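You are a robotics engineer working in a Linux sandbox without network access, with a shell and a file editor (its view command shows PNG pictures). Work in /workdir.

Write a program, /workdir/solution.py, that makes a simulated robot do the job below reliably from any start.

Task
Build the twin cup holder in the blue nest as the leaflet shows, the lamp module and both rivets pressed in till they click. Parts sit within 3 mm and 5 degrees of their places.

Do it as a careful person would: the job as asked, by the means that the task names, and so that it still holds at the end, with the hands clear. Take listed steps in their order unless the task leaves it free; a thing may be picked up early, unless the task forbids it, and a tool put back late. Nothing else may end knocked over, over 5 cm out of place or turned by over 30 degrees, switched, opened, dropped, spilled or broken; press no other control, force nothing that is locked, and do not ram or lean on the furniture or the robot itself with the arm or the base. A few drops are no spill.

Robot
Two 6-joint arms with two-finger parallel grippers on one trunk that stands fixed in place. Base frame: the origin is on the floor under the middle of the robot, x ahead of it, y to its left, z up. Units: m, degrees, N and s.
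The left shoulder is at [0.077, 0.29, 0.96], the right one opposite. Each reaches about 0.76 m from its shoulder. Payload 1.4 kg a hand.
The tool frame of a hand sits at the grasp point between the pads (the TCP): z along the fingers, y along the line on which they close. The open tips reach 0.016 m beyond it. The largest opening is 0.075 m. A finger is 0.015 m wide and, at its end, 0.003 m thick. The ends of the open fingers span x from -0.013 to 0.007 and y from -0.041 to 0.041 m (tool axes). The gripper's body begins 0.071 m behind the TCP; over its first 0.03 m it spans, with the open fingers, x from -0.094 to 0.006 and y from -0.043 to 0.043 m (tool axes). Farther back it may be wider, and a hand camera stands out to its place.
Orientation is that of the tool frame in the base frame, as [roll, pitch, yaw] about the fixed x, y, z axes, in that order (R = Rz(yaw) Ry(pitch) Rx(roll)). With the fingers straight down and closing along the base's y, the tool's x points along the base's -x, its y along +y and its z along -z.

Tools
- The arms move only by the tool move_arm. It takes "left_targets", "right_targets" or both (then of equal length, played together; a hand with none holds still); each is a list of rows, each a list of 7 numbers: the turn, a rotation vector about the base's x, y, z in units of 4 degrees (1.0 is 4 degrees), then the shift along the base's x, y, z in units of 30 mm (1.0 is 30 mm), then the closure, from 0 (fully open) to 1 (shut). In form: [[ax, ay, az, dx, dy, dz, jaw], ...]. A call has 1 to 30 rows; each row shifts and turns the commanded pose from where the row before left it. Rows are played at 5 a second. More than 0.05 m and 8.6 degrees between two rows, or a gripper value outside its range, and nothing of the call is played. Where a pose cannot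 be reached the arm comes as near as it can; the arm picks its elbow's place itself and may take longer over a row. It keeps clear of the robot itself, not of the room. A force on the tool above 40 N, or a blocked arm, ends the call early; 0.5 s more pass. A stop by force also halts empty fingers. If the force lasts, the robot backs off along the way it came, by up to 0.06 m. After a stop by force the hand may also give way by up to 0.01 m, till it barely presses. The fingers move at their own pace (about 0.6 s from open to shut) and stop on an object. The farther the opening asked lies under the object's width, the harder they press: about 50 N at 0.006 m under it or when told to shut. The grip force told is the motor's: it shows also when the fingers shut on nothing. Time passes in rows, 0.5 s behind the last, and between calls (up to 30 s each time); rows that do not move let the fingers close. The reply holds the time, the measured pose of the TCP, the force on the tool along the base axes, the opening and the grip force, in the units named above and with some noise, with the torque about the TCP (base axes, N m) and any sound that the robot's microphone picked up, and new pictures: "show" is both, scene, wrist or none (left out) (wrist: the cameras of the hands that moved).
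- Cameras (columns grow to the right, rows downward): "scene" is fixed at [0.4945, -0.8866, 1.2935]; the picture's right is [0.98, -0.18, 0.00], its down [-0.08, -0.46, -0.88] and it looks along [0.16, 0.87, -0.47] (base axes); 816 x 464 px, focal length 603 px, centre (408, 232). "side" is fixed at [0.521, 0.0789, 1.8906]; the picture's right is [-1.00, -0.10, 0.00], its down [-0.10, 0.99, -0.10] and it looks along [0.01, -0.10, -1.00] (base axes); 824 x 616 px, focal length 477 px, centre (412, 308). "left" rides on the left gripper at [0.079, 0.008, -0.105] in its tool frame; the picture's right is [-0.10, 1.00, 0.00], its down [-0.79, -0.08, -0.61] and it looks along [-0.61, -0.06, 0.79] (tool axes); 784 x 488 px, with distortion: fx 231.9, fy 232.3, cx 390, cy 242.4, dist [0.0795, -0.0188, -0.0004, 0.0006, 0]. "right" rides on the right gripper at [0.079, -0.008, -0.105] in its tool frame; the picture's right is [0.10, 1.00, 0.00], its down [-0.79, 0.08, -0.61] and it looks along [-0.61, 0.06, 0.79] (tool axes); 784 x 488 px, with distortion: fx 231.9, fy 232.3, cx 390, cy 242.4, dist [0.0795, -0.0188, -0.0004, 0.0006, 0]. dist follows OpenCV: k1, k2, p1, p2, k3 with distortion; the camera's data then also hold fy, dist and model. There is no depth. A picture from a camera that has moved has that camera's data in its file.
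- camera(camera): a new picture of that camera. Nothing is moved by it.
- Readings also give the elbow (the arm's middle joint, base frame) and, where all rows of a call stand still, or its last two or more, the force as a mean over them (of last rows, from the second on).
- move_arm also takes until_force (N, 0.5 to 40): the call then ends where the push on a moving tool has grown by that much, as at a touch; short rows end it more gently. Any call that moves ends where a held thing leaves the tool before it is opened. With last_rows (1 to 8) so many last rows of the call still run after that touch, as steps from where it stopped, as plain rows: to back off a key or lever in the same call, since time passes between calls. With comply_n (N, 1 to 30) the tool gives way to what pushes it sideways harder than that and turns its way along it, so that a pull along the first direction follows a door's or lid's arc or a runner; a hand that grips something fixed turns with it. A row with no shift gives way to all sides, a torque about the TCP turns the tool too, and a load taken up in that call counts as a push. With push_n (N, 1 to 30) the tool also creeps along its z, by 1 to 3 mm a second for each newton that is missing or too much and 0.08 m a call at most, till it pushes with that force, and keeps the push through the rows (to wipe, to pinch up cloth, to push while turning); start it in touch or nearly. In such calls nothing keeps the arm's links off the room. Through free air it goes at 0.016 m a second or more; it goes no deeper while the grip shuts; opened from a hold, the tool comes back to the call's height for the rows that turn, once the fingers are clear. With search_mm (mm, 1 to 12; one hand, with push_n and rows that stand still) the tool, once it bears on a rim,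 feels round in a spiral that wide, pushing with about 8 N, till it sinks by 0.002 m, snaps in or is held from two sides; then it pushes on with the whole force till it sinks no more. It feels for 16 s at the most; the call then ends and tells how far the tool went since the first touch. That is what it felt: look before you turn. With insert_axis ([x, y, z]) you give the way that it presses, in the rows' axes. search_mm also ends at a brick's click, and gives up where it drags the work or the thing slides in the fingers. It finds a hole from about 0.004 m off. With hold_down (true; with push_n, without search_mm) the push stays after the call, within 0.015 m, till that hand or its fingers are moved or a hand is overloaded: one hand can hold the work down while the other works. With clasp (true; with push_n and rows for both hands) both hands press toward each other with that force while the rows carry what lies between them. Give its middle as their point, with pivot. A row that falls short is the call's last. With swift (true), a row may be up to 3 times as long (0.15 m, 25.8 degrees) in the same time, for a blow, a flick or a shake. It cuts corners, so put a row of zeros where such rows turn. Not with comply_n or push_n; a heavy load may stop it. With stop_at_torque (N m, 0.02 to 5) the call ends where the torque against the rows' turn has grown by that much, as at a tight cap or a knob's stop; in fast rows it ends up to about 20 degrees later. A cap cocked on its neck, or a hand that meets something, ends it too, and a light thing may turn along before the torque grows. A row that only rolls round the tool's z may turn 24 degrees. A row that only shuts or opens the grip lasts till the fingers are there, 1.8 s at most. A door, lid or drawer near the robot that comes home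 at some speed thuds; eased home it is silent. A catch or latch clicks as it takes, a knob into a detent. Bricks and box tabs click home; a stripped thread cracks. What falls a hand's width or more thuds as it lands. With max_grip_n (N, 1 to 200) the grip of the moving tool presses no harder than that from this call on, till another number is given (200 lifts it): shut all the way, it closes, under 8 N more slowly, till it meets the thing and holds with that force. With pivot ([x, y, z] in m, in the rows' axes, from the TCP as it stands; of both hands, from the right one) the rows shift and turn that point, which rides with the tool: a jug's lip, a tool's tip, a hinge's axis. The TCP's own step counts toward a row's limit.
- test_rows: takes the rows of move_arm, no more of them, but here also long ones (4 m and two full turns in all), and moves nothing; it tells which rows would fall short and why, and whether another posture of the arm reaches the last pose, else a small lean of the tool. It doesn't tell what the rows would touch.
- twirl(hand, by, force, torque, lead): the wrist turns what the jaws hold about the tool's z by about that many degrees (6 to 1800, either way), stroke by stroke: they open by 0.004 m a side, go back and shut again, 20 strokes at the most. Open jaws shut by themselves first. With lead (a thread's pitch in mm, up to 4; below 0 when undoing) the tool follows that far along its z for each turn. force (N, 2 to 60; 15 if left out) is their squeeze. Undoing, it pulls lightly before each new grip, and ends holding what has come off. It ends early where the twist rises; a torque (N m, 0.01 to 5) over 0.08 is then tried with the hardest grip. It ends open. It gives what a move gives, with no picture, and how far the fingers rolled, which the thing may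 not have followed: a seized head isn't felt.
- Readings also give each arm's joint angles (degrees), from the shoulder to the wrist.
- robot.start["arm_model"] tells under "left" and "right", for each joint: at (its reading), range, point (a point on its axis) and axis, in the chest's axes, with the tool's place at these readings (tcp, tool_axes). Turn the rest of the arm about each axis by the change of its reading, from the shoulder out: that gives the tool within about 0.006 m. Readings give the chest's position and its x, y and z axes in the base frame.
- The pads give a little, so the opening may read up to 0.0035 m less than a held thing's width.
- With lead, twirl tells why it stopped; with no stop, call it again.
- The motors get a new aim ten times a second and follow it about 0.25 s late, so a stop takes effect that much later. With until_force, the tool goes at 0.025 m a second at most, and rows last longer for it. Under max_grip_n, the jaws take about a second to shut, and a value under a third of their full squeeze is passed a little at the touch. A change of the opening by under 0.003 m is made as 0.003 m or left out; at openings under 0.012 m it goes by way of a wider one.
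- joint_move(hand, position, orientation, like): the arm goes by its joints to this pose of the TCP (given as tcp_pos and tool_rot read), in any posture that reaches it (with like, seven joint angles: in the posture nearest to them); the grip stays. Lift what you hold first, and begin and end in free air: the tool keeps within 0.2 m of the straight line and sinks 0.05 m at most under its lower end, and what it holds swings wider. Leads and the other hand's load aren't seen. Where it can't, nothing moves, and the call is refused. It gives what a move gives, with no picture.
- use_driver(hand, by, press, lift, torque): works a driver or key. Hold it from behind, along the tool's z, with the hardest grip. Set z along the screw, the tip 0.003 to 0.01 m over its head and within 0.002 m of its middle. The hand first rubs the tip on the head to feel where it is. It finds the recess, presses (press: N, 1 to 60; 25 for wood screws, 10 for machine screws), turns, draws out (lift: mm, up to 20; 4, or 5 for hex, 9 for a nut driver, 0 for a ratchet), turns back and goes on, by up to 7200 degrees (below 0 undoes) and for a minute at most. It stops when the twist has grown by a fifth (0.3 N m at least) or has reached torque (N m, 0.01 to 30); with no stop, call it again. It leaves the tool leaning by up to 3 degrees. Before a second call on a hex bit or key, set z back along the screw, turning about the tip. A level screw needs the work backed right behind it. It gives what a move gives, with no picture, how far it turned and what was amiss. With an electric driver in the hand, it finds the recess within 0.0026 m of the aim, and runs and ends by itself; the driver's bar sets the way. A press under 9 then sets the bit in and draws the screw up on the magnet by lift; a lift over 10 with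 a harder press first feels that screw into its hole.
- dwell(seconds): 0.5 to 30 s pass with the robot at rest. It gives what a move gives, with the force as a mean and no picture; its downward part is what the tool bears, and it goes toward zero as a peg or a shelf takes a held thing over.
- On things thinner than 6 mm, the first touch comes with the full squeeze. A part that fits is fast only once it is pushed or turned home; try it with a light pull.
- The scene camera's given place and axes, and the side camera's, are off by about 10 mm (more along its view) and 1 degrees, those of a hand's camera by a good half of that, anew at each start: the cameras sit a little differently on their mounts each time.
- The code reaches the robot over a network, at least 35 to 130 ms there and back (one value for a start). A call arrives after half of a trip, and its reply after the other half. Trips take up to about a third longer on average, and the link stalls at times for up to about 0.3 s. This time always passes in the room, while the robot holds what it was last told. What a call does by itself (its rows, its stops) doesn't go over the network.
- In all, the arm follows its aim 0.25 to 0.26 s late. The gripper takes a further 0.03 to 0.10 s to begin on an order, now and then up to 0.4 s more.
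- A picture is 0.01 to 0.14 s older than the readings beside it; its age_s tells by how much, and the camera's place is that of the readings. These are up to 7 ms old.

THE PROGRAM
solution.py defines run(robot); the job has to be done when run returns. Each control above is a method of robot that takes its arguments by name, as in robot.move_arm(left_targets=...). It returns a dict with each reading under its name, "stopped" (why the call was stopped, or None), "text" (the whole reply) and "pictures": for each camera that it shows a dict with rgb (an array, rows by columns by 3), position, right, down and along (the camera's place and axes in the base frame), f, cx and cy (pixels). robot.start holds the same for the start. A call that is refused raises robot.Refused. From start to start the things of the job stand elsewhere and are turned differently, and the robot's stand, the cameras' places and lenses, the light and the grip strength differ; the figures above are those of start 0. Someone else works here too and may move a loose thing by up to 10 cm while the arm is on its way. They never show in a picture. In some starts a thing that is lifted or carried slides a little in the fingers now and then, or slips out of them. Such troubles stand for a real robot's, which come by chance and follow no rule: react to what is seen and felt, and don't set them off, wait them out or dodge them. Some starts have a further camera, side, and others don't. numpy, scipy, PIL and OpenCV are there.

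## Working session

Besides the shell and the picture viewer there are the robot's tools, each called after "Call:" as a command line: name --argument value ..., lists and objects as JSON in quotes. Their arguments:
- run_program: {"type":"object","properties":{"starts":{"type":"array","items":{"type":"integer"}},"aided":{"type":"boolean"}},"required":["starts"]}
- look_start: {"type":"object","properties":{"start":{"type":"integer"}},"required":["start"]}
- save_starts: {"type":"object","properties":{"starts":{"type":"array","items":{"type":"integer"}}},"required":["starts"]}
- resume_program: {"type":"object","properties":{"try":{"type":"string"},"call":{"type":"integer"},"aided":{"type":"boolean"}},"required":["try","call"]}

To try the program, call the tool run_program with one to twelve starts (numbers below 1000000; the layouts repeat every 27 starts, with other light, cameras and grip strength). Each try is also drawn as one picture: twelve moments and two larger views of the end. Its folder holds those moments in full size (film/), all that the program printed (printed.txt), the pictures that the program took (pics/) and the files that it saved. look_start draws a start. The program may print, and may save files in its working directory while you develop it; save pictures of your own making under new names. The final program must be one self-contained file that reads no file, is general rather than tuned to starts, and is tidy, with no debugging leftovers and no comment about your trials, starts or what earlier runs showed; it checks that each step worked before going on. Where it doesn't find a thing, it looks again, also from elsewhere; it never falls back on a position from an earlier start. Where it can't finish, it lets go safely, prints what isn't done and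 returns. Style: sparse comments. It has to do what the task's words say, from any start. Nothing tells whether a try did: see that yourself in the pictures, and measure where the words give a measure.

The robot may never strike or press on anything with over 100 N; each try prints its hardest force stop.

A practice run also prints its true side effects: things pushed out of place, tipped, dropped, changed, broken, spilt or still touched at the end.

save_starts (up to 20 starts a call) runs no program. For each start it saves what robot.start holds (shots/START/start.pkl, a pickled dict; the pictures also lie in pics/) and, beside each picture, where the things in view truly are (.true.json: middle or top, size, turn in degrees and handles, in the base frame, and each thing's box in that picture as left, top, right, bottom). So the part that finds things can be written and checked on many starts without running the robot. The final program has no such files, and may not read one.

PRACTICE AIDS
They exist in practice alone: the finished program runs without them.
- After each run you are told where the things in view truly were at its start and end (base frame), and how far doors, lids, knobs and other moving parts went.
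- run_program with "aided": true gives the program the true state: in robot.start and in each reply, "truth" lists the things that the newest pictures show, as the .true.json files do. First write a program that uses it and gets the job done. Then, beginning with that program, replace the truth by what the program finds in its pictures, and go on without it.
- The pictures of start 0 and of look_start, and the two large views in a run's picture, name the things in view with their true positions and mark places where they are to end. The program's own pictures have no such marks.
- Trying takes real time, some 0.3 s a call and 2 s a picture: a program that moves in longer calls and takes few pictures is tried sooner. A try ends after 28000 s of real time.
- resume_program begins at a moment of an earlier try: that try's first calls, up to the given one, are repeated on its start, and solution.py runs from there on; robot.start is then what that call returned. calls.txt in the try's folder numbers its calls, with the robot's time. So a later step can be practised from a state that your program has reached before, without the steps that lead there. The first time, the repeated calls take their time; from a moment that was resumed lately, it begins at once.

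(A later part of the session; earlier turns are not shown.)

```bash
cd /workdir && grep -vE "fit " runs/032*/log.txt | sed -e 's/  */ /g' -e 's/\.0\b//g' | cut -c1-260; grep "fit " runs/032*/log.txt | tail -8 | cut -c1-200
```

```text
[268 668s] fetch miss 108.81182007143843 [ 0.33 0.66 0.44 -0.56 0.75 0.64]
[269 671s] fetch miss 39.264591013818645 [ 0.32 0.53 0.39 -0.37 0.87 0.72]
[270 674s] fetch miss 1.3279809798897926 [ 0.32 0.51 0.29 -0.26 0.88 0.7 ]
[271 676s] haul [178.07 -3.57 0. ] [-16.46 1.29 -0.39 0. 0. ] [0.01 0.09 0.06] [ 0.6 -0.2 2. ] [[0, 55, 1], [0, -55, -45]][[-1, 55, 1], [-1, -58, -1]][([0.462, 0.098], -90)]
[272 677s] haul [177.23 -4.62 0. ] [-8.35 -0.35 0.99 0. -0.13] [ 0.41 -0.25 0.3 ] [-2. 0.8 2.4] [[0, 55, 1], [0, -55, -45]][[-1, 55, 1], [-1, -58, -1]][([0.462, 0.098], -90)]
[273 679s] haul [176.58 -3.86 0. ] [-2.87 0.21 -3.35 4. 0.44] [0.72 0.37 0.26] [-2.6 -1.4 1.6] [[0, 55, 1], [0, -55, -45]][[-1, 55, 1], [-1, -58, -1]][([0.462, 0.098], -90)]
[274 681s] haul [174.26 -3.28 0. ] [-3.51 -1.06 -4.99 4. 1.21] [ 0.43 0.84 -0.21] [-7.8 -2.2 -0.8] [[1, 55, 0], [0, -55, -46]][[0, 55, 0], [-1, -58, -2]][([0.464, 0.098], -90)]
[275 683s] haul [173.49 -2.43 0. ] [-3.28 -0.07 -5.1 4. 1.99] [0.55 0.9 0.33] [-10.2 1.7 1.4] [[1, 55, 0], [0, -55, -46]][[0, 55, 0], [-1, -58, -2]][([0.464, 0.098], -90)]
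[276 685s] haul [171.73 -1.18 0. ] [-2.82 2.13 -5.18 5.11 2.78] [0.41 0.9 0.7 ] [-8.4 0.6 -2.4] [[0.1, 54, 1], [-0, -55, -45]][[-1, 55, 1], [-1, -58, -2]][([0.465, 0.098], -91)]
[277 687s] haul [168.2 0.61 0. ] [-2.13 4.42 -3.89 5.75 3.41] [0.5 0.58 0.7 ] [-6.9 -0.3 -4.2] [[0.1, 54, 1], [-1.1, -55.1, -45]][[-0.9, 55, 1], [-1, -57.1, -2]][([0.469, 0.098], -92)]
[278 689s] haul [163.04 2.98 0. ] [-2.41 3.64 -1.44 6.25 3.64] [0.37 0.22 1.08] [-10.1 0.4 -3.3] [[-0.8, 53, 1], [-1.1, -55.1, -45]][[-1.9, 55, 1], [-1, -57.1, -2]][([0.473, 0.098], -93)]
[279 691s] haul [157.22 2.35 0. ] [-1.7 1.6 2.32 6.38 3.22] [-0.01 -0.17 0.67] [-11.7 2.2 0.4] [[0.2, 53.1, 1], [-0.2, -54.1, -45]][[-0.9, 56, 1], [-1.1, -56.1, -2]][([0.48, 0.098], -93)]
[280 693s] haul [149.21 2.45 0. ] [ 5.8 -0.62 14.68 4.45 0.94] [-0.7 -2.44 0.87] [-11.4 1.4 3. ] [[0.3, 52.1, 0], [-0.1, -55.1, -45]][[-1.9, 55, 1], [-1, -57.1, -2]][([0.488, 0.097], -93)]
[283 701s] nest at [483.98 91.71 740. 0. 0. -3.55]
[285 710s] fetch miss 107.39040379627852 [ 0.26 0.65 0.29 -0.41 0.61 0.62]
[286 713s] fetch miss 40.572087977809126 [ 0.34 0.68 0.14 -0.29 0.72 0.77]
[287 716s] fetch miss 1.6593639474158806 [ 0.35 0.66 0.14 -0.39 0.77 0.71]
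[288 717s] haul [153.25 7.28 0. ] [-15.6 -0.62 0.45 0. 0. ] [-0.21 -0.1 0.01] [0. 0.7 2.5] [[0.3, 52.1, 0], [-0.1, -55.1, -45]][[-1.9, 55, 1], [-1, -57.1, -2]][([0.488, 0.097], -93)]
[289 719s] haul [151.88 4.96 0. ] [-8.64 -2.54 1.42 0. -0.23] [ 0.28 -0.19 -0.25] [-2.5 1.6 2.2] [[0.3, 52.1, 0], [-0.1, -55.1, -45]][[-1.9, 55, 1], [-1, -57.1, -2]][([0.488, 0.097], -93)]
[290 721s] haul [151.73 4.66 0. ] [-2.88 -1.61 -1.98 4. 0.08] [ 0.48 0.3 -0.04] [-4. 1.3 2.3] [[0.3, 52.1, 0], [-0.1, -55.1, -45]][[-1.9, 55, 1], [-1, -57.1, -2]][([0.488, 0.097], -93)]
[291 723s] haul [149.64 4.39 0. ] [-3.04 -6.9 -5.25 4. 0.8 ] [0.71 1.24 1.33] [-8.9 1.9 2.8] [[-0.7, 52, 1], [-0.1, -55.1, -45]][[-1.9, 55, 1], [-1, -57.1, -2]][([0.488, 0.097], -93)]
[292 725s] haul [147.22 6.45 0. ] [-3.02 -8.13 -5.06 4. 1.55] [0.24 0.97 0.97] [-5.1 -1.6 3.1] [[-0.8, 53, 0], [-1.2, -54.1, -45]][[-1.9, 56, 1], [-2.1, -56.2, -3]][([0.49, 0.097], -93)]
[293 727s] haul [145.31 7.53 0. ] [-3.03 -4.78 -5.35 4. 2.32] [0.39 1.12 0.92] [-10.2 0.7 -0.9] [[-0.7, 53.1, 0], [-0.2, -54.1, -45]][[-1.9, 56, 2], [-1.1, -56.2, -2]][([0.492, 0.097], -94)]
[294 729s] haul [143.57 7.29 0. ] [-2.77 -3.24 -5.29 5.15 3.1 ] [0.33 1.02 0.46] [-6.3 -0.1 -1.1] [[0.3, 53.1, 0], [-1.2, -54.2, -45]][[-1.9, 56, 1], [-2.1, -56.3, -3]][([0.494, 0.096], -94)]
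[295 731s] haul [141.3 4.08 0. ] [-2.33 -9.72 -1.81 6.09 3.2 ] [0.08 1. 0.33] [-10.3 3.9 1.5] [[-0.7, 53.1, 0], [-0.2, -54.1, -45]][[-1.8, 55, 2], [-1.1, -56.2, -2]][([0.497, 0.096], -94)]
[296 733s] haul [134.23 2.7 0. ] [ -1.2 -12.22 3.41 5.76 2.55] [-0.69 -0.13 0.7 ] [-11.3 2.2 2.5] [[-0.8, 53, 0], [-0.2, -54.1, -45]][[-1.9, 55, 2], [-2, -57.2, -2]][([0.504, 0.096], -93)]
[297 735s] haul [125.15 1.99 0. ] [ 7.58 -12.88 17.5 3.24 -0.24] [-0.5 -2.61 1.01] [-10.7 2.3 3.6] [[0.1, 53, 0], [-1.1, -54.1, -45]][[-1.9, 55, 1], [-2, -57.1, -3]][([0.512, 0.095], -92)]
[300 742s] nest at [510.36 88.88 740. 0. 0. -2.36]
[302 750s] fetch miss 107.51906854946985 [ 0.3 0.61 0.47 -0.57 0.61 0.55]
[303 753s] fetch miss 40.79986402939249 [ 0.28 0.58 0.43 -0.55 0.67 0.52]
[304 755s] fetch miss 1.3646634516757932 [ 0.28 0.53 0.33 -0.39 0.67 0.66]
[305 757s] haul [127.11 5.57 0. ] [-17.03 1.35 -2.06 0. 0. ] [ 0.37 0.26 -0.11] [-0.2 0.8 2.8] [[0.1, 53, 0], [-0.1, -55, -45]][[-0.9, 55, 2], [-1, -57.1, -2]][([0.512, 0.095], -92)]
[306 758s] haul [126.12 2.81 0. ] [-7.7 -1.13 3.23 0. -0.5 ] [-0.19 -0.55 -0.04] [-3. 1. 1.8] [[0.1, 53, 0], [-0.1, -55, -45]][[-0.9, 55, 2], [-1, -57.1, -2]][([0.512, 0.095], -92)]
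[307 760s] haul [125.37 4.35 0. ] [-3.59 0.87 -2.45 0. -0.12] [0.79 0.43 0.77] [-3.3 1.1 0.3] [[0.1, 53, 0], [-0.1, -55, -45]][[-0.9, 55, 2], [-1, -57.1, -2]][([0.512, 0.095], -92)]
[308 762s] haul [124.62 4.86 0. ] [-3.19 0.73 -5.09 0. 0.57] [0.82 1.2 0.64] [-5.1 -1. 4.4] [[-0.9, 53, 0], [-1.1, -55.1, -45]][[-1.9, 55, 2], [-2, -57.1, -2]][([0.512, 0.095], -92)]
[309 764s] haul [123.87 5.19 0. ] [-3.34 0.21 -5.32 0. 1.35] [0.3 1.07 0.43] [-3.7 -2.6 2.6] [[-0.8, 52, 0], [-0.1, -55, -45]][[-1.9, 55, 2], [-1, -57.1, -3]][([0.513, 0.095], -93)]
[310 766s] haul [123.69 5.24 0. ] [-3.35 0.36 -5.32 0. 2.13] [0.29 1.04 0.42] [-5.2 0.1 0. ] [[-0.8, 52, 0], [-0.1, -55, -45]][[-1.9, 55, 2], [-1, -57.1, -3]][([0.513, 0.095], -93)]
[311 768s] haul [123.29 4.76 0. ] [-3.48 0.33 -5.45 0. 2.91] [0.29 1.15 0.26] [-7.3 0.1 0.6] [[0.2, 52, 0], [-0.1, -55, -45]][[-1.9, 55, 2], [-1, -57.1, -3]][([0.513, 0.095], -93)]
[312 770s] haul [123.17 4.56 0. ] [-3.52 0.35 -5.58 0. 3.69] [0.27 1.25 0.18] [-6.7 0. -1.7] [[0.2, 52, 0], [-0.1, -55, -45]][[-1.9, 55, 2], [-1, -57.1, -3]][([0.513, 0.095], -93)]
[313 772s] haul [123.04 4.54 0. ] [-3.49 0.44 -5.62 0. 4. ] [0.28 1.26 0.18] [-8.4 -0.3 -0.5] [[0.2, 52, 0], [-0.1, -55, -45]][[-1.9, 55, 2], [-1, -57.1, -3]][([0.513, 0.095], -93)]
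[314 774s] haul [123.04 4.63 0. ] [-3.53 0.5 -5.63 0. 4. ] [0.27 1.27 0.03] [-5.8 -0.9 -1. ] [[0.2, 52, 0], [-0.1, -55, -45]][[-1.9, 55, 2], [-1, -57.1, -3]][([0.513, 0.095], -93)]
[315 776s] haul [123.03 4.6 0. ] [-3.52 0.52 -5.62 0. 4. ] [ 0.26 1.25 -0. ] [-7.3 -0.3 -2.7] [[0.2, 52, 0], [-0.1, -55, -45]][[-1.9, 55, 2], [-1, -57.1, -3]][([0.513, 0.095], -93)]
[316 778s] haul [122.97 4.65 0. ] [-3.49 0.56 -5.6 0. 4. ] [ 0.26 1.25 -0.03] [-5.4 0.5 -2.6] [[0.2, 52, 0], [-0.1, -55, -45]][[-1.9, 55, 2], [-1, -57.1, -3]][([0.513, 0.095], -93)]
[317 780s] haul [122.72 4.57 0. ] [-3.51 0.57 -5.61 0. 4. ] [0.28 1.28 0.02] [-9.1 1. 0.5] [[0.2, 52, 0], [-0.1, -55, -45]][[-1.9, 55, 2], [-1, -57.1, -3]][([0.513, 0.095], -93)]
[318 782s] haul [122.84 4.83 0. ] [-3.5 0.6 -5.59 0. 4. ] [0.28 1.28 0.1 ] [-5.4 0.9 -1. ] [[0.2, 52, 0], [-0.1, -55, -45]][[-1.9, 55, 2], [-1, -57.1, -3]][([0.513, 0.095], -93)]
[319 784s] haul [122.96 4.5 0. ] [-3.36 0.73 -5.54 0. 4. ] [ 0.26 1.22 -0.13] [-4.9 0.1 -3.3] [[0.2, 52, 0], [-0.1, -55, -45]][[-1.9, 55, 2], [-1, -57.1, -3]][([0.513, 0.095], -93)]
[320 786s] haul [122.87 4.42 0. ] [-3.41 0.78 -5.71 0. 4. ] [ 0.36 1.36 -0.02] [-6.6 1.9 -1.1] [[0.2, 52, 0], [-0.1, -55, -45]][[-1.9, 55, 2], [-1, -57.1, -3]][([0.513, 0.095], -93)]
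[321 788s] haul [122.82 4.54 0. ] [-3.42 0.78 -5.68 0. 4. ] [ 0.37 1.34 -0.01] [-5.8 1.4 -2.1] [[0.2, 52, 0], [-0.1, -55, -45]][[-1.9, 55, 2], [-1, -57.1, -3]][([0.513, 0.095], -93)]
[322 790s] haul [122.85 4.51 0. ] [-3.4 0.81 -5.65 0. 4. ] [ 0.36 1.34 -0.05] [-6.5 1.8 -1.4] [[0.2, 52, 0], [-0.1, -55, -45]][[-1.9, 55, 2], [-1, -57.1, -3]][([0.513, 0.095], -93)]
[323 792s] haul [122.84 4.41 0. ] [-3.35 0.86 -5.62 0. 4. ] [ 0.35 1.31 -0.12] [-6. 0.5 -1.6] [[0.2, 52, 0], [-0.1, -55, -45]][[-1.9, 55, 2], [-1, -57.1, -3]][([0.513, 0.095], -93)]
[324 794s] haul [122.67 4.31 0. ] [-3.51 0.93 -5.65 0. 4. ] [0.4 1.39 0.01] [-7.1 1.5 -1.1] [[0.2, 52, 0], [-0.1, -55, -45]][[-1.9, 55, 2], [-1, -57.1, -3]][([0.513, 0.095], -93)]
[325 795s] haul [122.74 4.15 0. ] [-3.48 0.93 -5.56 0. 4. ] [ 0.39 1.32 -0.04] [-4.9 -1.2 -2. ] [[0.2, 52, 0], [-0.1, -55, -45]][[-1.9, 55, 2], [-1, -57.1, -3]][([0.513, 0.095], -93)]
[326 797s] haul [122.6 4.39 0. ] [-3.55 0.95 -5.57 0. 4. ] [0.41 1.38 0.09] [-6.2 1.2 -0.8] [[0.2, 52, 0], [-0.1, -55, -45]][[-1.9, 55, 2], [-1, -57.1, -3]][([0.513, 0.095], -93)]
[327 799s] haul [122.71 4.18 0. ] [-3.43 0.98 -5.61 0. 4. ] [ 0.41 1.37 -0.13] [-5.4 0.6 -2. ] [[0.2, 52, 0], [-0.1, -55, -45]][[-1.9, 55, 2], [-1, -57.1, -3]][([0.513, 0.095], -93)]
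[328 801s] haul [122.59 4.17 0. ] [-3.46 1.17 -5.58 0. 4. ] [ 0.41 1.33 -0.14] [-6.8 0.2 -0.9] [[0.2, 52, 0], [-0.1, -55, -45]][[-1.9, 55, 2], [-1, -57.1, -3]][([0.513, 0.095], -93)]
[329 803s] haul [122.5 4.22 0. ] [-3.47 1.24 -5.6 0. 4. ] [ 0.43 1.33 -0.06] [-7.2 0. -2.2] [[0.2, 52, 0], [-0.1, -55, -45]][[-1.9, 55, 2], [-1, -57.1, -3]][([0.513, 0.095], -93)]
[330 805s] haul [122.54 4.32 0. ] [-3.49 1.54 -5.65 0. 4. ] [ 0.43 1.36 -0.01] [-7.2 -0.5 -1.5] [[0.2, 52, 0], [-0.1, -55, -45]][[-1.9, 55, 2], [-1, -57.1, -3]][([0.513, 0.095], -93)]
[331 807s] haul [122.46 4.4 0. ] [-3.54 1.77 -5.71 0. 4. ] [ 0.39 1.41 -0.05] [-5.6 -2.1 -0.8] [[0.2, 52, 0], [-0.1, -55, -45]][[-1.9, 55, 2], [-1, -57.1, -3]][([0.513, 0.095], -93)]
[332 809s] haul [122.53 4.36 0. ] [-3.44 1.87 -5.71 0. 4. ] [ 0.4 1.39 -0.1 ] [-6.2 -0.9 -1.3] [[0.2, 52, 0], [-0.1, -55, -45]][[-1.9, 55, 2], [-1, -57.1, -3]][([0.513, 0.095], -93)]
[333 811s] haul [122.41 4.54 0. ] [-3.49 1.91 -5.7 0. 4. ] [0.41 1.4 0.02] [-6.4 -0.4 -2.2] [[0.2, 52, 0], [-0.1, -55, -45]][[-1.9, 55, 2], [-1, -57.1, -3]][([0.513, 0.095], -93)]
[334 813s] haul [122.36 4.95 0. ] [-3.55 2.11 -5.73 0. 4. ] [0.44 1.4 0.26] [-4.8 -1.2 -0.6] [[0.2, 52, 0], [-0.1, -55, -45]][[-1.9, 55, 2], [-1, -57.1, -3]][([0.513, 0.095], -93)]
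[335 815s] haul [122.4 4.24 0. ] [-3.48 2.33 -5.75 0. 4. ] [0.34 1.38 0.02] [-4.5 -2.1 -2. ] [[0.2, 52, 0], [-0.1, -55, -45]][[-0.9, 55, 2], [-1, -57.1, -3]][([0.513, 0.095], -93)]
[336 817s] haul [122.3 4.41 0. ] [-3.54 2.3 -5.93 0. 4. ] [0.28 1.49 0.03] [-6.2 -0.4 -1.4] [[0.2, 52, 0], [-0.1, -55, -45]][[-0.9, 55, 2], [-1, -57.1, -3]][([0.513, 0.095], -93)]
[337 819s] haul [122.33 4.6 0. ] [-3.57 2.34 -5.92 0. 4. ] [0.29 1.48 0.16] [-6.4 -1.4 -1.8] [[0.2, 52, 0], [-0.1, -55, -45]][[-0.9, 55, 2], [-1, -57.1, -3]][([0.513, 0.095], -93)]
[338 821s] haul [122.35 4.65 0. ] [-3.53 2.67 -5.96 0. 4. ] [0.29 1.51 0.13] [-5.4 -1.4 -1.5] [[0.2, 52, 0], [-0.1, -55, -45]][[-0.9, 55, 2], [-1, -57.1, -3]][([0.513, 0.095], -93)]
[339 823s] haul [122.42 4.65 0. ] [-3.53 2.85 -5.97 0. 4. ] [0.28 1.53 0.1 ] [-5.2 -1. -0.1] [[0.2, 52, 0], [-0.1, -55, -45]][[-0.9, 55, 2], [-1, -57.1, -3]][([0.513, 0.095], -93)]
[340 825s] haul [122.62 4.42 0. ] [-3.42 3.12 -6.01 0. 4. ] [0.29 1.56 0.12] [-4.7 -1.2 -2. ] [[0.2, 52, 0], [-0.1, -55, -45]][[-0.9, 55, 2], [-1, -57.1, -3]][([0.513, 0.095], -93)]
[343 832s] nest at [511.36 88.53 740. 0. 0. -2.65]
[345 839s] fetch miss 107.80083099788288 [ 0.29 0.65 0.44 -0.6 0.58 0.6 ]
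[346 842s] fetch miss 40.59710895103552 [ 0.29 0.59 0.35 -0.4 0.75 0.6 ]
[347 844s] fetch miss 1.245321318095045 [ 0.29 0.76 0.35 -0.63 0.76 0.56]
[348 846s] haul [126.08 6.53 0. ] [-16.76 1.27 -1.74 0. 0. ] [0.17 0.49 0. ] [-1.6 1.7 2.2] [[0.2, 52, 0], [-0.1, -55, -45]][[-0.9, 55, 2], [-1, -57.1, -3]][([0.513, 0.095], -93)]
[349 848s] haul [124.48 4.96 0. ] [-9.82 -1.47 2.31 0. -0.31] [ 0.31 -0.57 0.38] [-1.8 0.4 1.4] [[0.2, 52, 0], [-0.1, -55, -45]][[-0.9, 55, 2], [-1, -57.1, -3]][([0.513, 0.095], -93)]
[350 850s] haul [123.92 6.1 0. ] [-3.34 1.39 -2.48 0. 0.17] [0.66 0.09 0.78] [-2.7 1. 1.9] [[0.2, 52, 0], [-0.1, -55, -45]][[-0.9, 55, 2], [-1, -57.1, -3]][([0.513, 0.095], -93)]
[351 852s] haul [123.03 5.93 0. ] [-3.3 0.52 -5.17 0. 0.94] [0.32 0.96 0.37] [-8.5 1.8 4.9] [[0.2, 52, 0], [-0.1, -55, -45]][[-0.9, 55, 2], [-1, -57.1, -3]][([0.513, 0.095], -93)]
[352 854s] haul [122.76 5.8 0. ] [-3.37 0.51 -5.43 0. 1.72] [0.3 1.14 0.37] [-6.4 -1. 2.3] [[0.2, 52, 0], [-0.1, -55, -45]][[-0.9, 55, 2], [-1, -57.1, -3]][([0.513, 0.095], -93)]
[353 856s] haul [122.52 5.74 0. ] [-3.32 0.51 -5.41 0. 2.51] [0.28 1.09 0.33] [-8.2 0.5 2.9] [[0.2, 52, 0], [-0.1, -55, -45]][[-0.9, 55, 2], [-1, -57.1, -3]][([0.514, 0.095], -93)]
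[354 858s] haul [122.41 5.31 0. ] [-3.29 0.5 -5.51 0. 3.29] [0.27 1.17 0.24] [-8.7 0.4 3.2] [[-0.8, 52, 0], [-1.1, -55.1, -45]][[-1.9, 55, 2], [-2, -57.1, -3]][([0.514, 0.095], -93)]
[355 860s] haul [122.35 5.34 0. ] [-3.29 0.5 -5.55 0. 4. ] [0.29 1.21 0.24] [-6.7 -1. -0.7] [[-0.8, 52, 0], [-1.1, -55.1, -45]][[-1.9, 55, 2], [-2, -57.1, -3]][([0.514, 0.095], -93)]
[356 862s] haul [122.21 5.17 0. ] [-3.25 0.5 -5.58 0. 4. ] [0.25 1.2 0.15] [-8.8 1. -0.5] [[-0.8, 52, 0], [-1.1, -55.1, -45]][[-1.9, 55, 2], [-2, -57.1, -3]][([0.514, 0.095], -93)]
[357 864s] haul [122.1 5.23 0. ] [-3.31 0.49 -5.63 0. 4. ] [0.26 1.27 0.2 ] [-7.9 0.8 0.1] [[-0.8, 52, 0], [-1.1, -55.1, -45]][[-1.9, 55, 2], [-2, -57.1, -3]][([0.514, 0.095], -93)]
[358 866s] haul [122.12 5.26 0. ] [-3.33 0.47 -5.62 0. 4. ] [0.25 1.25 0.21] [-7.5 1.3 0.2] [[-0.8, 52, 0], [-1.1, -55.1, -45]][[-1.9, 55, 2], [-2, -57.1, -3]][([0.514, 0.095], -93)]
[359 868s] haul [122.13 5.31 0. ] [-3.32 0.45 -5.6 0. 4. ] [0.25 1.24 0.2 ] [-7.9 0.9 0.5] [[-0.8, 52, 0], [-1.1, -55.1, -45]][[-1.9, 55, 2], [-2, -57.1, -3]][([0.514, 0.095], -93)]
[360 870s] haul [122.21 4.99 0. ] [-3.23 0.51 -5.61 0. 4. ] [0.24 1.23 0.05] [-8.6 0.7 1.1] [[-0.8, 52, 0], [-1.1, -55.1, -45]][[-1.9, 55, 2], [-2, -57.1, -3]][([0.514, 0.095], -93)]
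[361 872s] haul [122.17 5.01 0. ] [-3.25 0.51 -5.6 0. 4. ] [0.24 1.22 0.06] [-6.8 -0.3 0.7] [[-0.8, 52, 0], [-1.1, -55.1, -45]][[-1.9, 55, 2], [-2, -57.1, -3]][([0.514, 0.095], -93)]
[362 873s] haul [122.04 4.91 0. ] [-3.22 0.51 -5.57 0. 4. ] [0.23 1.19 0.01] [-8.7 0.9 1.9] [[-0.8, 52, 0], [-1.1, -55.1, -45]][[-1.9, 55, 2], [-2, -57.1, -3]][([0.514, 0.095], -93)]
[363 875s] haul [122.24 4.68 0. ] [-3.05 0.51 -5.54 0. 4. ] [ 0.21 1.15 -0.17] [-7.3 2.7 -0.5] [[-0.8, 52, 0], [-1.1, -55.1, -45]][[-1.9, 55, 2], [-2, -57.1, -3]][([0.514, 0.095], -93)]
[364 877s] haul [122.28 4.3 0. ] [-2.89 0.61 -5.49 4. 4. ] [ 0.18 1.08 -0.42] [-7.4 2.2 -1.2] [[-0.8, 52, 0], [-1.1, -55.1, -45]][[-1.9, 55, 2], [-2, -57.1, -3]][([0.514, 0.095], -93)]
[365 879s] haul [122.42 2.6 0. ] [-2.4 -5.45 -2.68 5.58 4. ] [ 0.72 0.89 -0.33] [-7.7 1.8 0.9] [[-0.8, 52, 0], [-1.1, -55.1, -45]][[-1.9, 55, 2], [-2, -57.1, -3]][([0.514, 0.095], -93)]
[366 881s] haul [116.96 0.95 0. ] [-1.92 -9.88 3.35 5.83 3.34] [-0.1 -0.04 -0.02] [-9.1 1.1 -1.4] [[-0.9, 53, 0], [-0.1, -53, -44]][[-3, 55.9, 2], [-1, -56.1, -2]][([0.519, 0.094], -92)]
[367 883s] haul [97.31 2.54 0. ] [ 15.84 -14.51 28.3 0. -1.21] [-1.49 -4.1 2.02] [-8.4 1.7 1.2] [[3.1, 53.1, 0], [3.9, -53.9, -44]][[-3.9, 54.9, 2], [-3, -57.1, -2]][([0.525, 0.094], -92)]
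[370 894s] nest at [523.91 87.78 740. 0. 0. -2.22]
[372 902s] fetch miss 107.56641371537354 [ 0.3 0.68 0.42 -0.62 0.69 0.52]
[373 904s] fetch miss 42.509930593583086 [ 0.22 0.77 0.4 -0.71 0.75 0.53]
[374 907s] fetch miss 3.3662175703704986 [ 0.17 0.59 0.33 -0.81 0.46 0.43]
[375 910s] fetch miss 1.3474882566434327 [ 0.23 0.67 0.3 -0.74 0.6 0.53]
[376 911s] haul [113.59 5.77 0. ] [-16.35 0.48 -1.72 0. 0. ] [ 0.05 0.18 -0.26] [-0.4 1. 3. ] [[0.1, 54, 0], [0.9, -54, -44]][[-2, 56, 2], [-1, -56.1, -2]][([0.525, 0.094], -92)]
[377 913s] haul [111.8 4.01 0. ] [-8.1 -0.91 1.2 0. -0.12] [-0.06 -0.44 0.24] [-3.8 1.7 2. ] [[0.1, 54, 0], [0.9, -54, -44]][[-2, 56, 2], [-1, -56.1, -2]][([0.525, 0.094], -92)]
[378 915s] haul [111.68 3.59 0. ] [-3.44 1.92 -4.48 0. 0.6 ] [0.57 0.65 0.02] [-5.3 1.6 3.2] [[0.1, 54, 0], [0.9, -54, -44]][[-2, 56, 2], [-1, -56.1, -2]][([0.525, 0.094], -92)]
[379 917s] haul [111.19 3.46 0. ] [-3.2 1.77 -5.09 0. 1.34] [ 0.56 1.02 -0.05] [-6.4 0.6 7.1] [[0.1, 53, 0], [0.9, -54, -44]][[-2, 56, 2], [-1, -56.1, -2]][([0.526, 0.094], -92)]
[380 919s] haul [110.98 3.25 0. ] [-3.15 1.74 -5.23 0. 2.09] [ 0.44 1.09 -0.07] [-5.8 -1.5 3.6] [[0.1, 53, 0], [0.9, -54, -44]][[-2, 56, 2], [-1, -56.1, -2]][([0.526, 0.094], -92)]
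[381 921s] haul [110.46 2.87 0. ] [-3.03 1.79 -5.31 0. 2.86] [ 0.35 1.07 -0.22] [-8.7 0.8 3. ] [[0.1, 53, 0], [0.9, -54, -44]][[-2, 56, 2], [-1, -56.1, -2]][([0.526, 0.094], -92)]
[382 923s] haul [110.32 3.19 0. ] [-2.96 1.71 -5.31 4. 3.64] [ 0.39 1.08 -0.07] [-7.2 0.4 2.8] [[0.1, 53, 0], [0.9, -54, -44]][[-2, 56, 2], [-1, -56.1, -2]][([0.526, 0.094], -92)]
[383 925s] haul [110.2 2.09 0. ] [-2.8 -2.6 -4.83 5.53 4. ] [0.54 1.63 0.02] [-13.2 4.6 1.7] [[1.1, 53.1, 0], [0.9, -54, -44]][[-1, 56, 2], [-1, -56.1, -2]][([0.526, 0.094], -92)]
[384 927s] haul [103.91 0.88 0. ] [-0.75 -6.77 4.71 5.23 3.19] [-0.38 -0.5 0.28] [-9. 2.3 0.9] [[0.1, 52, -1], [-1.1, -54, -44]][[-1, 55, 1], [-2, -57, -3]][([0.533, 0.093], -91)]
[385 929s] haul [86.93 2.36 0. ] [ 15.27 -10.96 26.28 0. -0.97] [-1.62 -4.02 2.17] [-13.1 3.4 4.1] [[3.1, 53.1, -1], [3, -55, -45]][[-2, 56, 1], [-3, -56.1, -3]][([0.538, 0.093], -91)]
[388 940s] nest at [536.76 86.44 740. 0. 0. -1.99]
[390 947s] fetch miss 107.20547456952664 [ 0.24 0.65 0.44 -0.62 0.67 0.54]
[391 950s] fetch miss 42.28995160055324 [ 0.21 0.7 0.36 -0.57 0.61 0.49]
[392 953s] fetch miss 1.7236691258747585 [ 0.14 0.71 0.37 -0.69 0.62 0.5 ]
[393 955s] haul [100.74 6.19 0. ] [-16.16 0.09 -0.39 0. 0. ] [0.13 0.2 0.03] [-2.3 2. 3.4] [[0.1, 53, 0], [-0.1, -54, -45]][[-1, 56, 1], [-2, -56, -3]][([0.538, 0.093], -91)]
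[394 956s] haul [99.62 4.34 0. ] [-8.73 -0.28 0.64 0. -0.01] [ 0.27 -0.42 0.47] [-2.2 0.7 2. ] [[0.1, 53, 0], [-0.1, -54, -45]][[-1, 56, 1], [-2, -56, -3]][([0.538, 0.093], -91)]
[395 958s] haul [98.66 4.37 0. ] [-3.43 2.53 -2.37 0. 0.39] [0.4 0.27 0.31] [-4.6 1.7 1.9] [[0.1, 53, 0], [-0.1, -54, -45]][[-1, 56, 1], [-2, -56, -3]][([0.538, 0.093], -91)]
[396 960s] haul [98.2 4.37 0. ] [-3.69 3.23 -5.14 0. 1.1 ] [0.72 1.17 0.23] [-8.8 0.8 5.6] [[0.1, 53, 0], [-0.1, -54, -45]][[-1, 56, 1], [-2, -56, -3]][([0.538, 0.093], -91)]
[397 962s] haul [97.86 4.35 0. ] [-3.71 3.04 -5.47 0. 1.85] [0.48 1.3 0.28] [-7.1 0.1 3.5] [[0.1, 53, 0], [0.9, -54, -44]][[-2, 56, 2], [-1, -56.1, -2]][([0.538, 0.093], -92)]
[398 964s] haul [97.55 4.21 0. ] [-3.65 2.98 -5.56 0. 2.61] [0.43 1.31 0.36] [-9. -0.2 2.7] [[0.1, 53, 0], [0.9, -54, -44]][[-2, 56, 2], [-1, -56.1, -2]][([0.538, 0.093], -92)]
[399 966s] haul [97.16 4.06 0. ] [-3.72 2.86 -5.69 0. 3.39] [0.25 1.33 0.23] [-8.3 -0.7 2.8] [[0.1, 53, 0], [0.9, -54, -44]][[-2, 56, 2], [-1, -56.1, -2]][([0.538, 0.093], -92)]
[400 968s] haul [97.18 4. 0. ] [-3.72 2.83 -5.72 0. 4. ] [0.28 1.36 0.29] [-7.9 -0.1 0.5] [[0.1, 53, 0], [0.9, -54, -44]][[-2, 56, 2], [-1, -56.1, -2]][([0.538, 0.093], -92)]
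[401 970s] haul [97.35 4.31 0. ] [-3.77 2.74 -5.71 0. 4. ] [0.27 1.36 0.35] [-5.9 -0.4 1.3] [[0.1, 53, 0], [0.9, -54, -44]][[-2, 56, 2], [-1, -56.1, -2]][([0.538, 0.093], -92)]
[402 972s] haul [97.25 4.18 0. ] [-3.74 2.67 -5.73 0. 4. ] [0.27 1.35 0.2 ] [-7.1 -0.1 0.8] [[0.1, 53, 0], [0.9, -54, -44]][[-2, 56, 2], [-1, -56.1, -2]][([0.539, 0.093], -92)]
[403 974s] haul [97.18 4.13 0. ] [-3.76 2.68 -5.77 0. 4. ] [0.26 1.41 0.16] [-5.9 0.3 0.5] [[0.1, 53, 0], [0.9, -54, -44]][[-2, 56, 2], [-1, -56.1, -2]][([0.539, 0.093], -92)]
[404 976s] haul [97.08 4.03 0. ] [-3.83 2.7 -5.75 0. 4. ] [0.26 1.39 0.08] [-7.1 -0.1 1.4] [[0.1, 53, 0], [0.9, -54, -44]][[-2, 56, 2], [-0, -56, -2]][([0.539, 0.093], -92)]
[405 978s] haul [97.09 4.09 0. ] [-3.75 2.76 -5.73 0. 4. ] [0.25 1.36 0.02] [-6.8 0.6 -0.3] [[0.1, 53, 0], [0.9, -54, -44]][[-1, 56, 2], [-0, -56, -2]][([0.539, 0.093], -92)]
[406 980s] haul [97.13 3.97 0. ] [-3.71 2.82 -5.71 0. 4. ] [ 0.23 1.34 -0.06] [-5.6 -0.7 -0.4] [[0.1, 53, 0], [0.9, -54, -44]][[-1, 56, 2], [-0, -56, -2]][([0.539, 0.093], -92)]
[407 982s] haul [97.14 3.76 0. ] [-3.62 2.93 -5.71 0. 4. ] [ 0.24 1.31 -0.13] [-7. 0.2 0.8] [[0.1, 53, 0], [0.9, -54, -44]][[-1, 56, 2], [-0, -56, -2]][([0.539, 0.093], -92)]
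[408 984s] haul [97. 4.01 0. ] [-3.69 2.88 -5.64 0. 4. ] [ 0.22 1.28 -0.03] [-6.9 0.5 -0.5] [[0.1, 53, 0], [0.9, -54, -44]][[-1, 56, 2], [-0, -56, -2]][([0.539, 0.093], -92)]
[409 986s] haul [96.88 3.93 0. ] [-3.76 2.82 -5.65 0. 4. ] [0.22 1.29 0.01] [-5.8 -0.4 0.4] [[0.1, 53, 0], [0.9, -54, -44]][[-1, 56, 2], [-0, -56, -2]][([0.539, 0.093], -92)]
[410 988s] haul [96.85 3.96 0. ] [-3.73 2.84 -5.66 0. 4. ] [ 0.23 1.27 -0.02] [-7.4 -0.4 0.4] [[0.1, 53, 0], [0.9, -54, -44]][[-1, 56, 2], [-0, -56, -2]][([0.539, 0.093], -92)]
[411 990s] haul [96.94 3.69 0. ] [-3.55 3.02 -5.65 0. 4. ] [ 0.21 1.23 -0.23] [-8. -0.2 1.3] [[0.1, 53, 0], [0.9, -54, -44]][[-1, 56, 2], [-0, -56, -2]][([0.539, 0.093], -92)]
[412 992s] haul [96.76 3.79 0. ] [-3.69 2.87 -5.6 0. 4. ] [ 0.19 1.21 -0.18] [-7. 1.6 1.1] [[0.1, 53, 0], [0.9, -54, -44]][[-1, 56, 2], [-0, -56, -2]][([0.539, 0.093], -92)]
[413 994s] haul [96.83 3.86 0. ] [-3.69 2.86 -5.64 0. 4. ] [ 0.21 1.24 -0.1 ] [-6.1 -0.5 0.5] [[0.1, 53, 0], [0.9, -54, -44]][[-1, 56, 2], [-0, -56, -2]][([0.539, 0.093], -92)]
[414 996s] haul [96.84 3.73 0. ] [-3.65 2.9 -5.63 0. 4. ] [ 0.21 1.23 -0.15] [-7.6 0.8 1.8] [[0.1, 53, 0], [0.9, -54, -44]][[-1, 56, 2], [-0, -56, -2]][([0.539, 0.093], -92)]
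[415 998s] haul [96.94 3.53 0. ] [-3.49 3.08 -5.6 0. 4. ] [ 0.18 1.19 -0.4 ] [-7.1 1.3 1.4] [[0.1, 53, 0], [0.9, -54, -44]][[-1, 56, 2], [-0, -56, -2]][([0.539, 0.093], -92)]
[416 1000s] haul [96.91 3.8 0. ] [-3.42 3.27 -5.53 0. 4. ] [ 0.17 1.15 -0.35] [-8.6 1.8 0.5] [[0.1, 53, 0], [0.9, -54, -44]][[-1, 56, 2], [-0, -56, -2]][([0.539, 0.093], -92)]
[417 1002s] haul [96.83 3.8 0. ] [-3.4 3.26 -5.5 0. 4. ] [ 0.18 1.1 -0.32] [-8. 2. 0.6] [[0.1, 53, 0], [0.9, -54, -44]][[-1, 56, 2], [-0, -56, -2]][([0.539, 0.093], -92)]
[418 1004s] haul [96.88 3.63 0. ] [-3.32 3.36 -5.5 0. 4. ] [ 0.17 1.08 -0.44] [-7.7 1.7 0.1] [[0.1, 53, 0], [0.9, -54, -44]][[-1, 56, 2], [-0, -56, -2]][([0.539, 0.093], -92)]
[419 1006s] haul [96.64 3.92 0. ] [-3.52 3.06 -5.49 0. 4. ] [ 0.19 1.11 -0.08] [-7.9 0.7 -0.4] [[0.1, 53, 0], [0.9, -54, -44]][[-1, 56, 2], [-0, -56, -2]][([0.539, 0.093], -92)]
[420 1007s] haul [96.81 3.55 0. ] [-3.24 3.48 -5.46 0. 4. ] [ 0.16 1.05 -0.55] [-7.8 1.5 1.1] [[0.1, 53, 0], [0.9, -54, -44]][[-1, 56, 2], [-0, -56, -2]][([0.539, 0.093], -92)]
[421 1009s] haul [96.67 3.52 0. ] [-3.4 3.39 -5.87 0. 4. ] [ 0.45 1.51 -0.11] [-8.1 0.7 4.5] [[0.1, 53, 0], [0.9, -54, -44]][[-1, 56, 2], [-0, -56, -2]][([0.539, 0.093], -92)]
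[422 1011s] haul [96.57 3.97 0. ] [-3.68 3.15 -5.87 0. 4. ] [0.5 1.58 0.26] [-6.1 1. 2.2] [[0.1, 53, 0], [0.9, -54, -44]][[-1, 56, 2], [-0, -56, -2]][([0.539, 0.093], -92)]
[423 1013s] haul [96.81 3.65 0. ] [-3.49 3.48 -5.71 0. 4. ] [ 0.34 1.38 -0.22] [-4.3 -1.6 0.4] [[0.1, 53, 0], [0.9, -54, -44]][[-1, 56, 2], [-0, -56, -2]][([0.539, 0.093], -92)]
[424 1015s] haul [96.87 3.58 0. ] [-3.4 3.55 -5.75 0. 4. ] [ 0.41 1.41 -0.11] [-6.9 -0.1 0.3] [[0.1, 53, 0], [0.9, -54, -44]][[-1, 56, 2], [-0, -56, -2]][([0.539, 0.093], -92)]
[425 1017s] haul [96.85 3.75 0. ] [-3.53 3.44 -5.82 0. 4. ] [0.45 1.5 0.11] [-7.1 1. 0.1] [[0.1, 53, 0], [0.9, -54, -44]][[-1, 56, 2], [-0, -56, -2]][([0.539, 0.093], -92)]
[426 1019s] haul [96.8 3.61 0. ] [-3.63 3.45 -5.84 0. 4. ] [0.45 1.53 0.07] [-6.6 -1.1 1.1] [[0.1, 53, 0], [1.9, -54, -44]][[-1, 56, 2], [-0, -56, -2]][([0.539, 0.093], -92)]
[427 1021s] haul [96.85 3.54 0. ] [-3.62 3.46 -5.91 0. 4. ] [0.45 1.58 0.08] [-6. -1.6 1.6] [[-0.9, 53, 0], [0.9, -54, -44]][[-2, 56, 2], [-1, -56.1, -2]][([0.539, 0.093], -92)]
[428 1023s] haul [96.85 3.67 0. ] [-3.52 3.73 -5.9 0. 4. ] [0.41 1.55 0.07] [-5.8 -1.6 1.4] [[-0.9, 53, 0], [0.9, -54, -44]][[-2, 56, 2], [-1, -56.1, -2]][([0.539, 0.093], -92)]
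[429 1025s] haul [96.83 3.69 0. ] [-3.58 3.71 -5.9 0. 4. ] [0.4 1.56 0.09] [-6.9 -1. 1.3] [[-0.9, 53, 0], [0.9, -54, -44]][[-2, 56, 2], [-1, -56.1, -2]][([0.539, 0.093], -92)]
[430 1027s] haul [96.83 3.65 0. ] [-3.56 3.73 -5.9 0. 4. ] [0.4 1.55 0.05] [-5.8 -1.3 0.5] [[-0.9, 53, 0], [0.9, -54, -44]][[-2, 56, 2], [-1, -56.1, -2]][([0.539, 0.093], -92)]
[431 1029s] haul [96.79 3.71 0. ] [-3.6 3.75 -5.89 0. 4. ] [0.4 1.55 0.02] [-6.4 0.3 0.1] [[-0.9, 53, 0], [0.9, -54, -44]][[-2, 56, 2], [-1, -56.1, -2]][([0.539, 0.093], -92)]
[432 1031s] haul [96.82 3.65 0. ] [-3.53 3.82 -5.88 0. 4. ] [ 0.4 1.53 -0. ] [-6.8 -0.7 0.4] [[-0.9, 53, 0], [0.9, -54, -44]][[-2, 56, 2], [-1, -56.1, -2]][([0.539, 0.093], -92)]
[433 1033s] haul [96.83 3.75 0. ] [-3.51 3.85 -5.88 0. 4. ] [0.4 1.53 0.04] [-4.8 -0.1 1.4] [[-0.9, 53, 0], [0.9, -54, -44]][[-2, 56, 2], [-1, -56.1, -2]][([0.539, 0.093], -92)]
[434 1035s] haul [96.87 3.71 0. ] [-3.54 3.89 -5.91 0. 4. ] [0.39 1.55 0.04] [-5.9 -1. -0.3] [[-0.9, 53, 0], [0.9, -54, -44]][[-2, 56, 2], [-1, -56.1, -2]][([0.539, 0.093], -92)]
[435 1037s] haul [96.86 3.67 0. ] [-3.55 3.96 -5.9 0. 4. ] [0.38 1.55 0.03] [-5.9 -1.5 -0.8] [[-0.9, 53, 0], [0.9, -54, -44]][[-2, 56, 2], [-1, -56.1, -2]][([0.539, 0.093], -92)]
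[436 1039s] haul [96.82 3.79 0. ] [-3.57 3.96 -5.88 0. 4. ] [0.4 1.54 0.12] [-5.4 -0.5 0.6] [[-0.9, 53, 0], [0.9, -54, -44]][[-2, 56, 2], [-1, -56.1, -2]][([0.539, 0.093], -92)]
[437 1041s] haul [96.63 3.68 0. ] [-3.63 4. -5.85 0. 4. ] [0.38 1.52 0.06] [-4.8 -0.4 0.3] [[-0.9, 53, 0], [0.9, -54, -44]][[-2, 56, 2], [-1, -56.1, -2]][([0.539, 0.093], -92)]
[438 1043s] haul [96.61 3.8 0. ] [-3.6 4.1 -5.8 0. 4. ] [ 0.37 1.47 -0.04] [-7.4 -0.2 0.8] [[-0.9, 53, 0], [0.9, -54, -44]][[-2, 56, 2], [-1, -56.1, -2]][([0.539, 0.093], -92)]
[439 1045s] haul [96.59 3.77 0. ] [-3.6 4.1 -5.77 0. 4. ] [ 0.35 1.45 -0.08] [-7. -1.1 0.3] [[-0.9, 53, 0], [0.9, -54, -44]][[-2, 56, 2], [-1, -56.1, -2]][([0.539, 0.093], -92)]
[440 1047s] haul [96.5 3.85 0. ] [-3.54 4.13 -5.72 0. 4. ] [ 0.34 1.4 -0.1 ] [-8. 0.9 1. ] [[-0.9, 53, 0], [0.9, -54, -44]][[-2, 56, 2], [-1, -56.1, -2]][([0.539, 0.093], -92)]
[441 1048s] haul [96.69 3.62 0. ] [-3.51 4.14 -5.77 0. 4. ] [ 0.35 1.42 -0.12] [-7.6 1.8 0.4] [[-0.9, 53, 0], [0.9, -54, -44]][[-2, 56, 2], [-1, -56.1, -2]][([0.539, 0.093], -92)]
[442 1050s] haul [96.6 3.91 0. ] [-3.52 4.06 -5.79 0. 4. ] [ 0.37 1.44 -0.04] [-7.9 1. 1.6] [[0.1, 53, 0], [0.9, -54, -44]][[-2, 56, 2], [-1, -56.1, -2]][([0.539, 0.093], -92)]
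[443 1052s] haul [96.63 3.89 0. ] [-3.51 4.11 -5.75 0. 4. ] [ 0.35 1.43 -0.1 ] [-6.1 0.7 1. ] [[0.1, 53, 0], [0.9, -54, -44]][[-2, 56, 2], [-1, -56.1, -2]][([0.539, 0.093], -92)]
[444 1054s] haul [96.51 3.88 0. ] [-3.48 4.11 -5.71 0. 4. ] [ 0.33 1.37 -0.14] [-8.4 0.7 2.5] [[0.1, 53, 0], [0.9, -54, -44]][[-2, 56, 2], [-1, -56.1, -2]][([0.539, 0.093], -92)]
[445 1056s] haul [96.34 3.81 0. ] [-3.46 4.16 -5.66 0. 4. ] [ 0.31 1.32 -0.23] [-7.1 1. 0.7] [[0.1, 53, 0], [0.9, -54, -44]][[-2, 56, 2], [-1, -56.1, -2]][([0.539, 0.093], -92)]
[446 1058s] haul [96.38 3.5 0. ] [-3.28 4.44 -5.63 0. 4. ] [ 0.29 1.26 -0.54] [-9.2 1.4 2.7] [[0.1, 53, 0], [0.9, -54, -44]][[-2, 56, 2], [-1, -56.1, -2]][([0.539, 0.093], -92)]
[447 1060s] haul [96.49 3.59 0. ] [-3.2 4.6 -5.67 0. 4. ] [ 0.37 1.35 -0.24] [-9.2 3.8 1.6] [[0.1, 53, 0], [0.9, -54, -44]][[-2, 56, 2], [-1, -56.1, -2]][([0.539, 0.093], -92)]
[448 1062s] haul [96.39 3.61 0. ] [-3.22 4.53 -5.68 0. 4. ] [ 0.38 1.35 -0.17] [-8.2 2.1 2.5] [[0.1, 53, 0], [0.9, -54, -44]][[-2, 56, 2], [-1, -56.1, -2]][([0.539, 0.093], -92)]
[449 1064s] haul [96.38 3.57 0. ] [-3.22 4.55 -5.69 0. 4. ] [ 0.4 1.35 -0.18] [-9.1 2.6 2.4] [[0.1, 53, 0], [0.9, -54, -44]][[-2, 56, 2], [-1, -56.1, -2]][([0.539, 0.093], -92)]
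[450 1066s] haul [96.37 3.77 0. ] [-3.26 4.44 -5.69 0. 4. ] [ 0.41 1.36 -0.04] [-7.9 2.1 2.7] [[0.1, 53, 0], [0.9, -54, -44]][[-2, 56, 2], [-1, -56.1, -2]][([0.539, 0.093], -92)]
[451 1068s] haul [96.37 3.76 0. ] [-3.21 4.53 -5.72 0. 4. ] [ 0.42 1.38 -0.15] [-9.1 0.9 2.6] [[0.1, 53, 0], [0.9, -54, -44]][[-2, 56, 2], [-1, -56.1, -2]][([0.539, 0.093], -92)]
[452 1070s] haul [96.37 3.87 0. ] [-3.26 4.49 -5.75 0. 4. ] [ 0.43 1.41 -0.1 ] [-8.6 1.1 2.3] [[0.1, 53, 0], [0.9, -54, -44]][[-2, 56, 2], [-1, -56.1, -2]][([0.539, 0.093], -92)]
[456 1079s] nest at [538.01 86.24 740. 0. 0. -2.31]
[456 1079s] GIVEUP GiveUp('the nest is not back in its place')
[449 1064s] fit 187 0.3s nest:295/0.59/0.0 housing:182/0.72/0.0
[450 1066s] fit 188 0.3s nest:291/0.59/0.0 housing:181/0.67/0.0
[451 1068s] fit 189 0.3s nest:290/0.60/0.1 housing:181/0.70/0.1
[452 1070s] fit 190 0.3s nest:296/0.59/0.1 housing:182/0.68/0.1
[453 1072s] fit 191 0.3s nest:290/0.61/0.0 housing:180/0.69/0.0
[456 1079s] fit 192 0.3s tray:184/0.91/2.4 tray:386/0.99/1.4
[456 1079s] fit 193 0.4s nest:101/0.00/3.2 mat:31/0.15/3.1 ring:62/0.06/3.1 rivet:32/0.00/3.5 finger:13/0.00/2.9 finger:15/0.00/3.4 housing:110/0.03/3.2 mat:35/0.23/3.5 ring:59/0.06/3.5 rivet:8/0.10/3
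[456 1079s] fit 194 0.3s nest:192/0.60/2.3 mat:25/0.85/2.4 ring:40/0.61/2.4 rivet:33/0.94/2.3 finger:12/0.38/2.4 finger:16/0.65/2.3 housing:84/0.55/2.3 mat:30/0.78/2.3 ring:42/0.82/2.3 rivet:33/0.94/2
```

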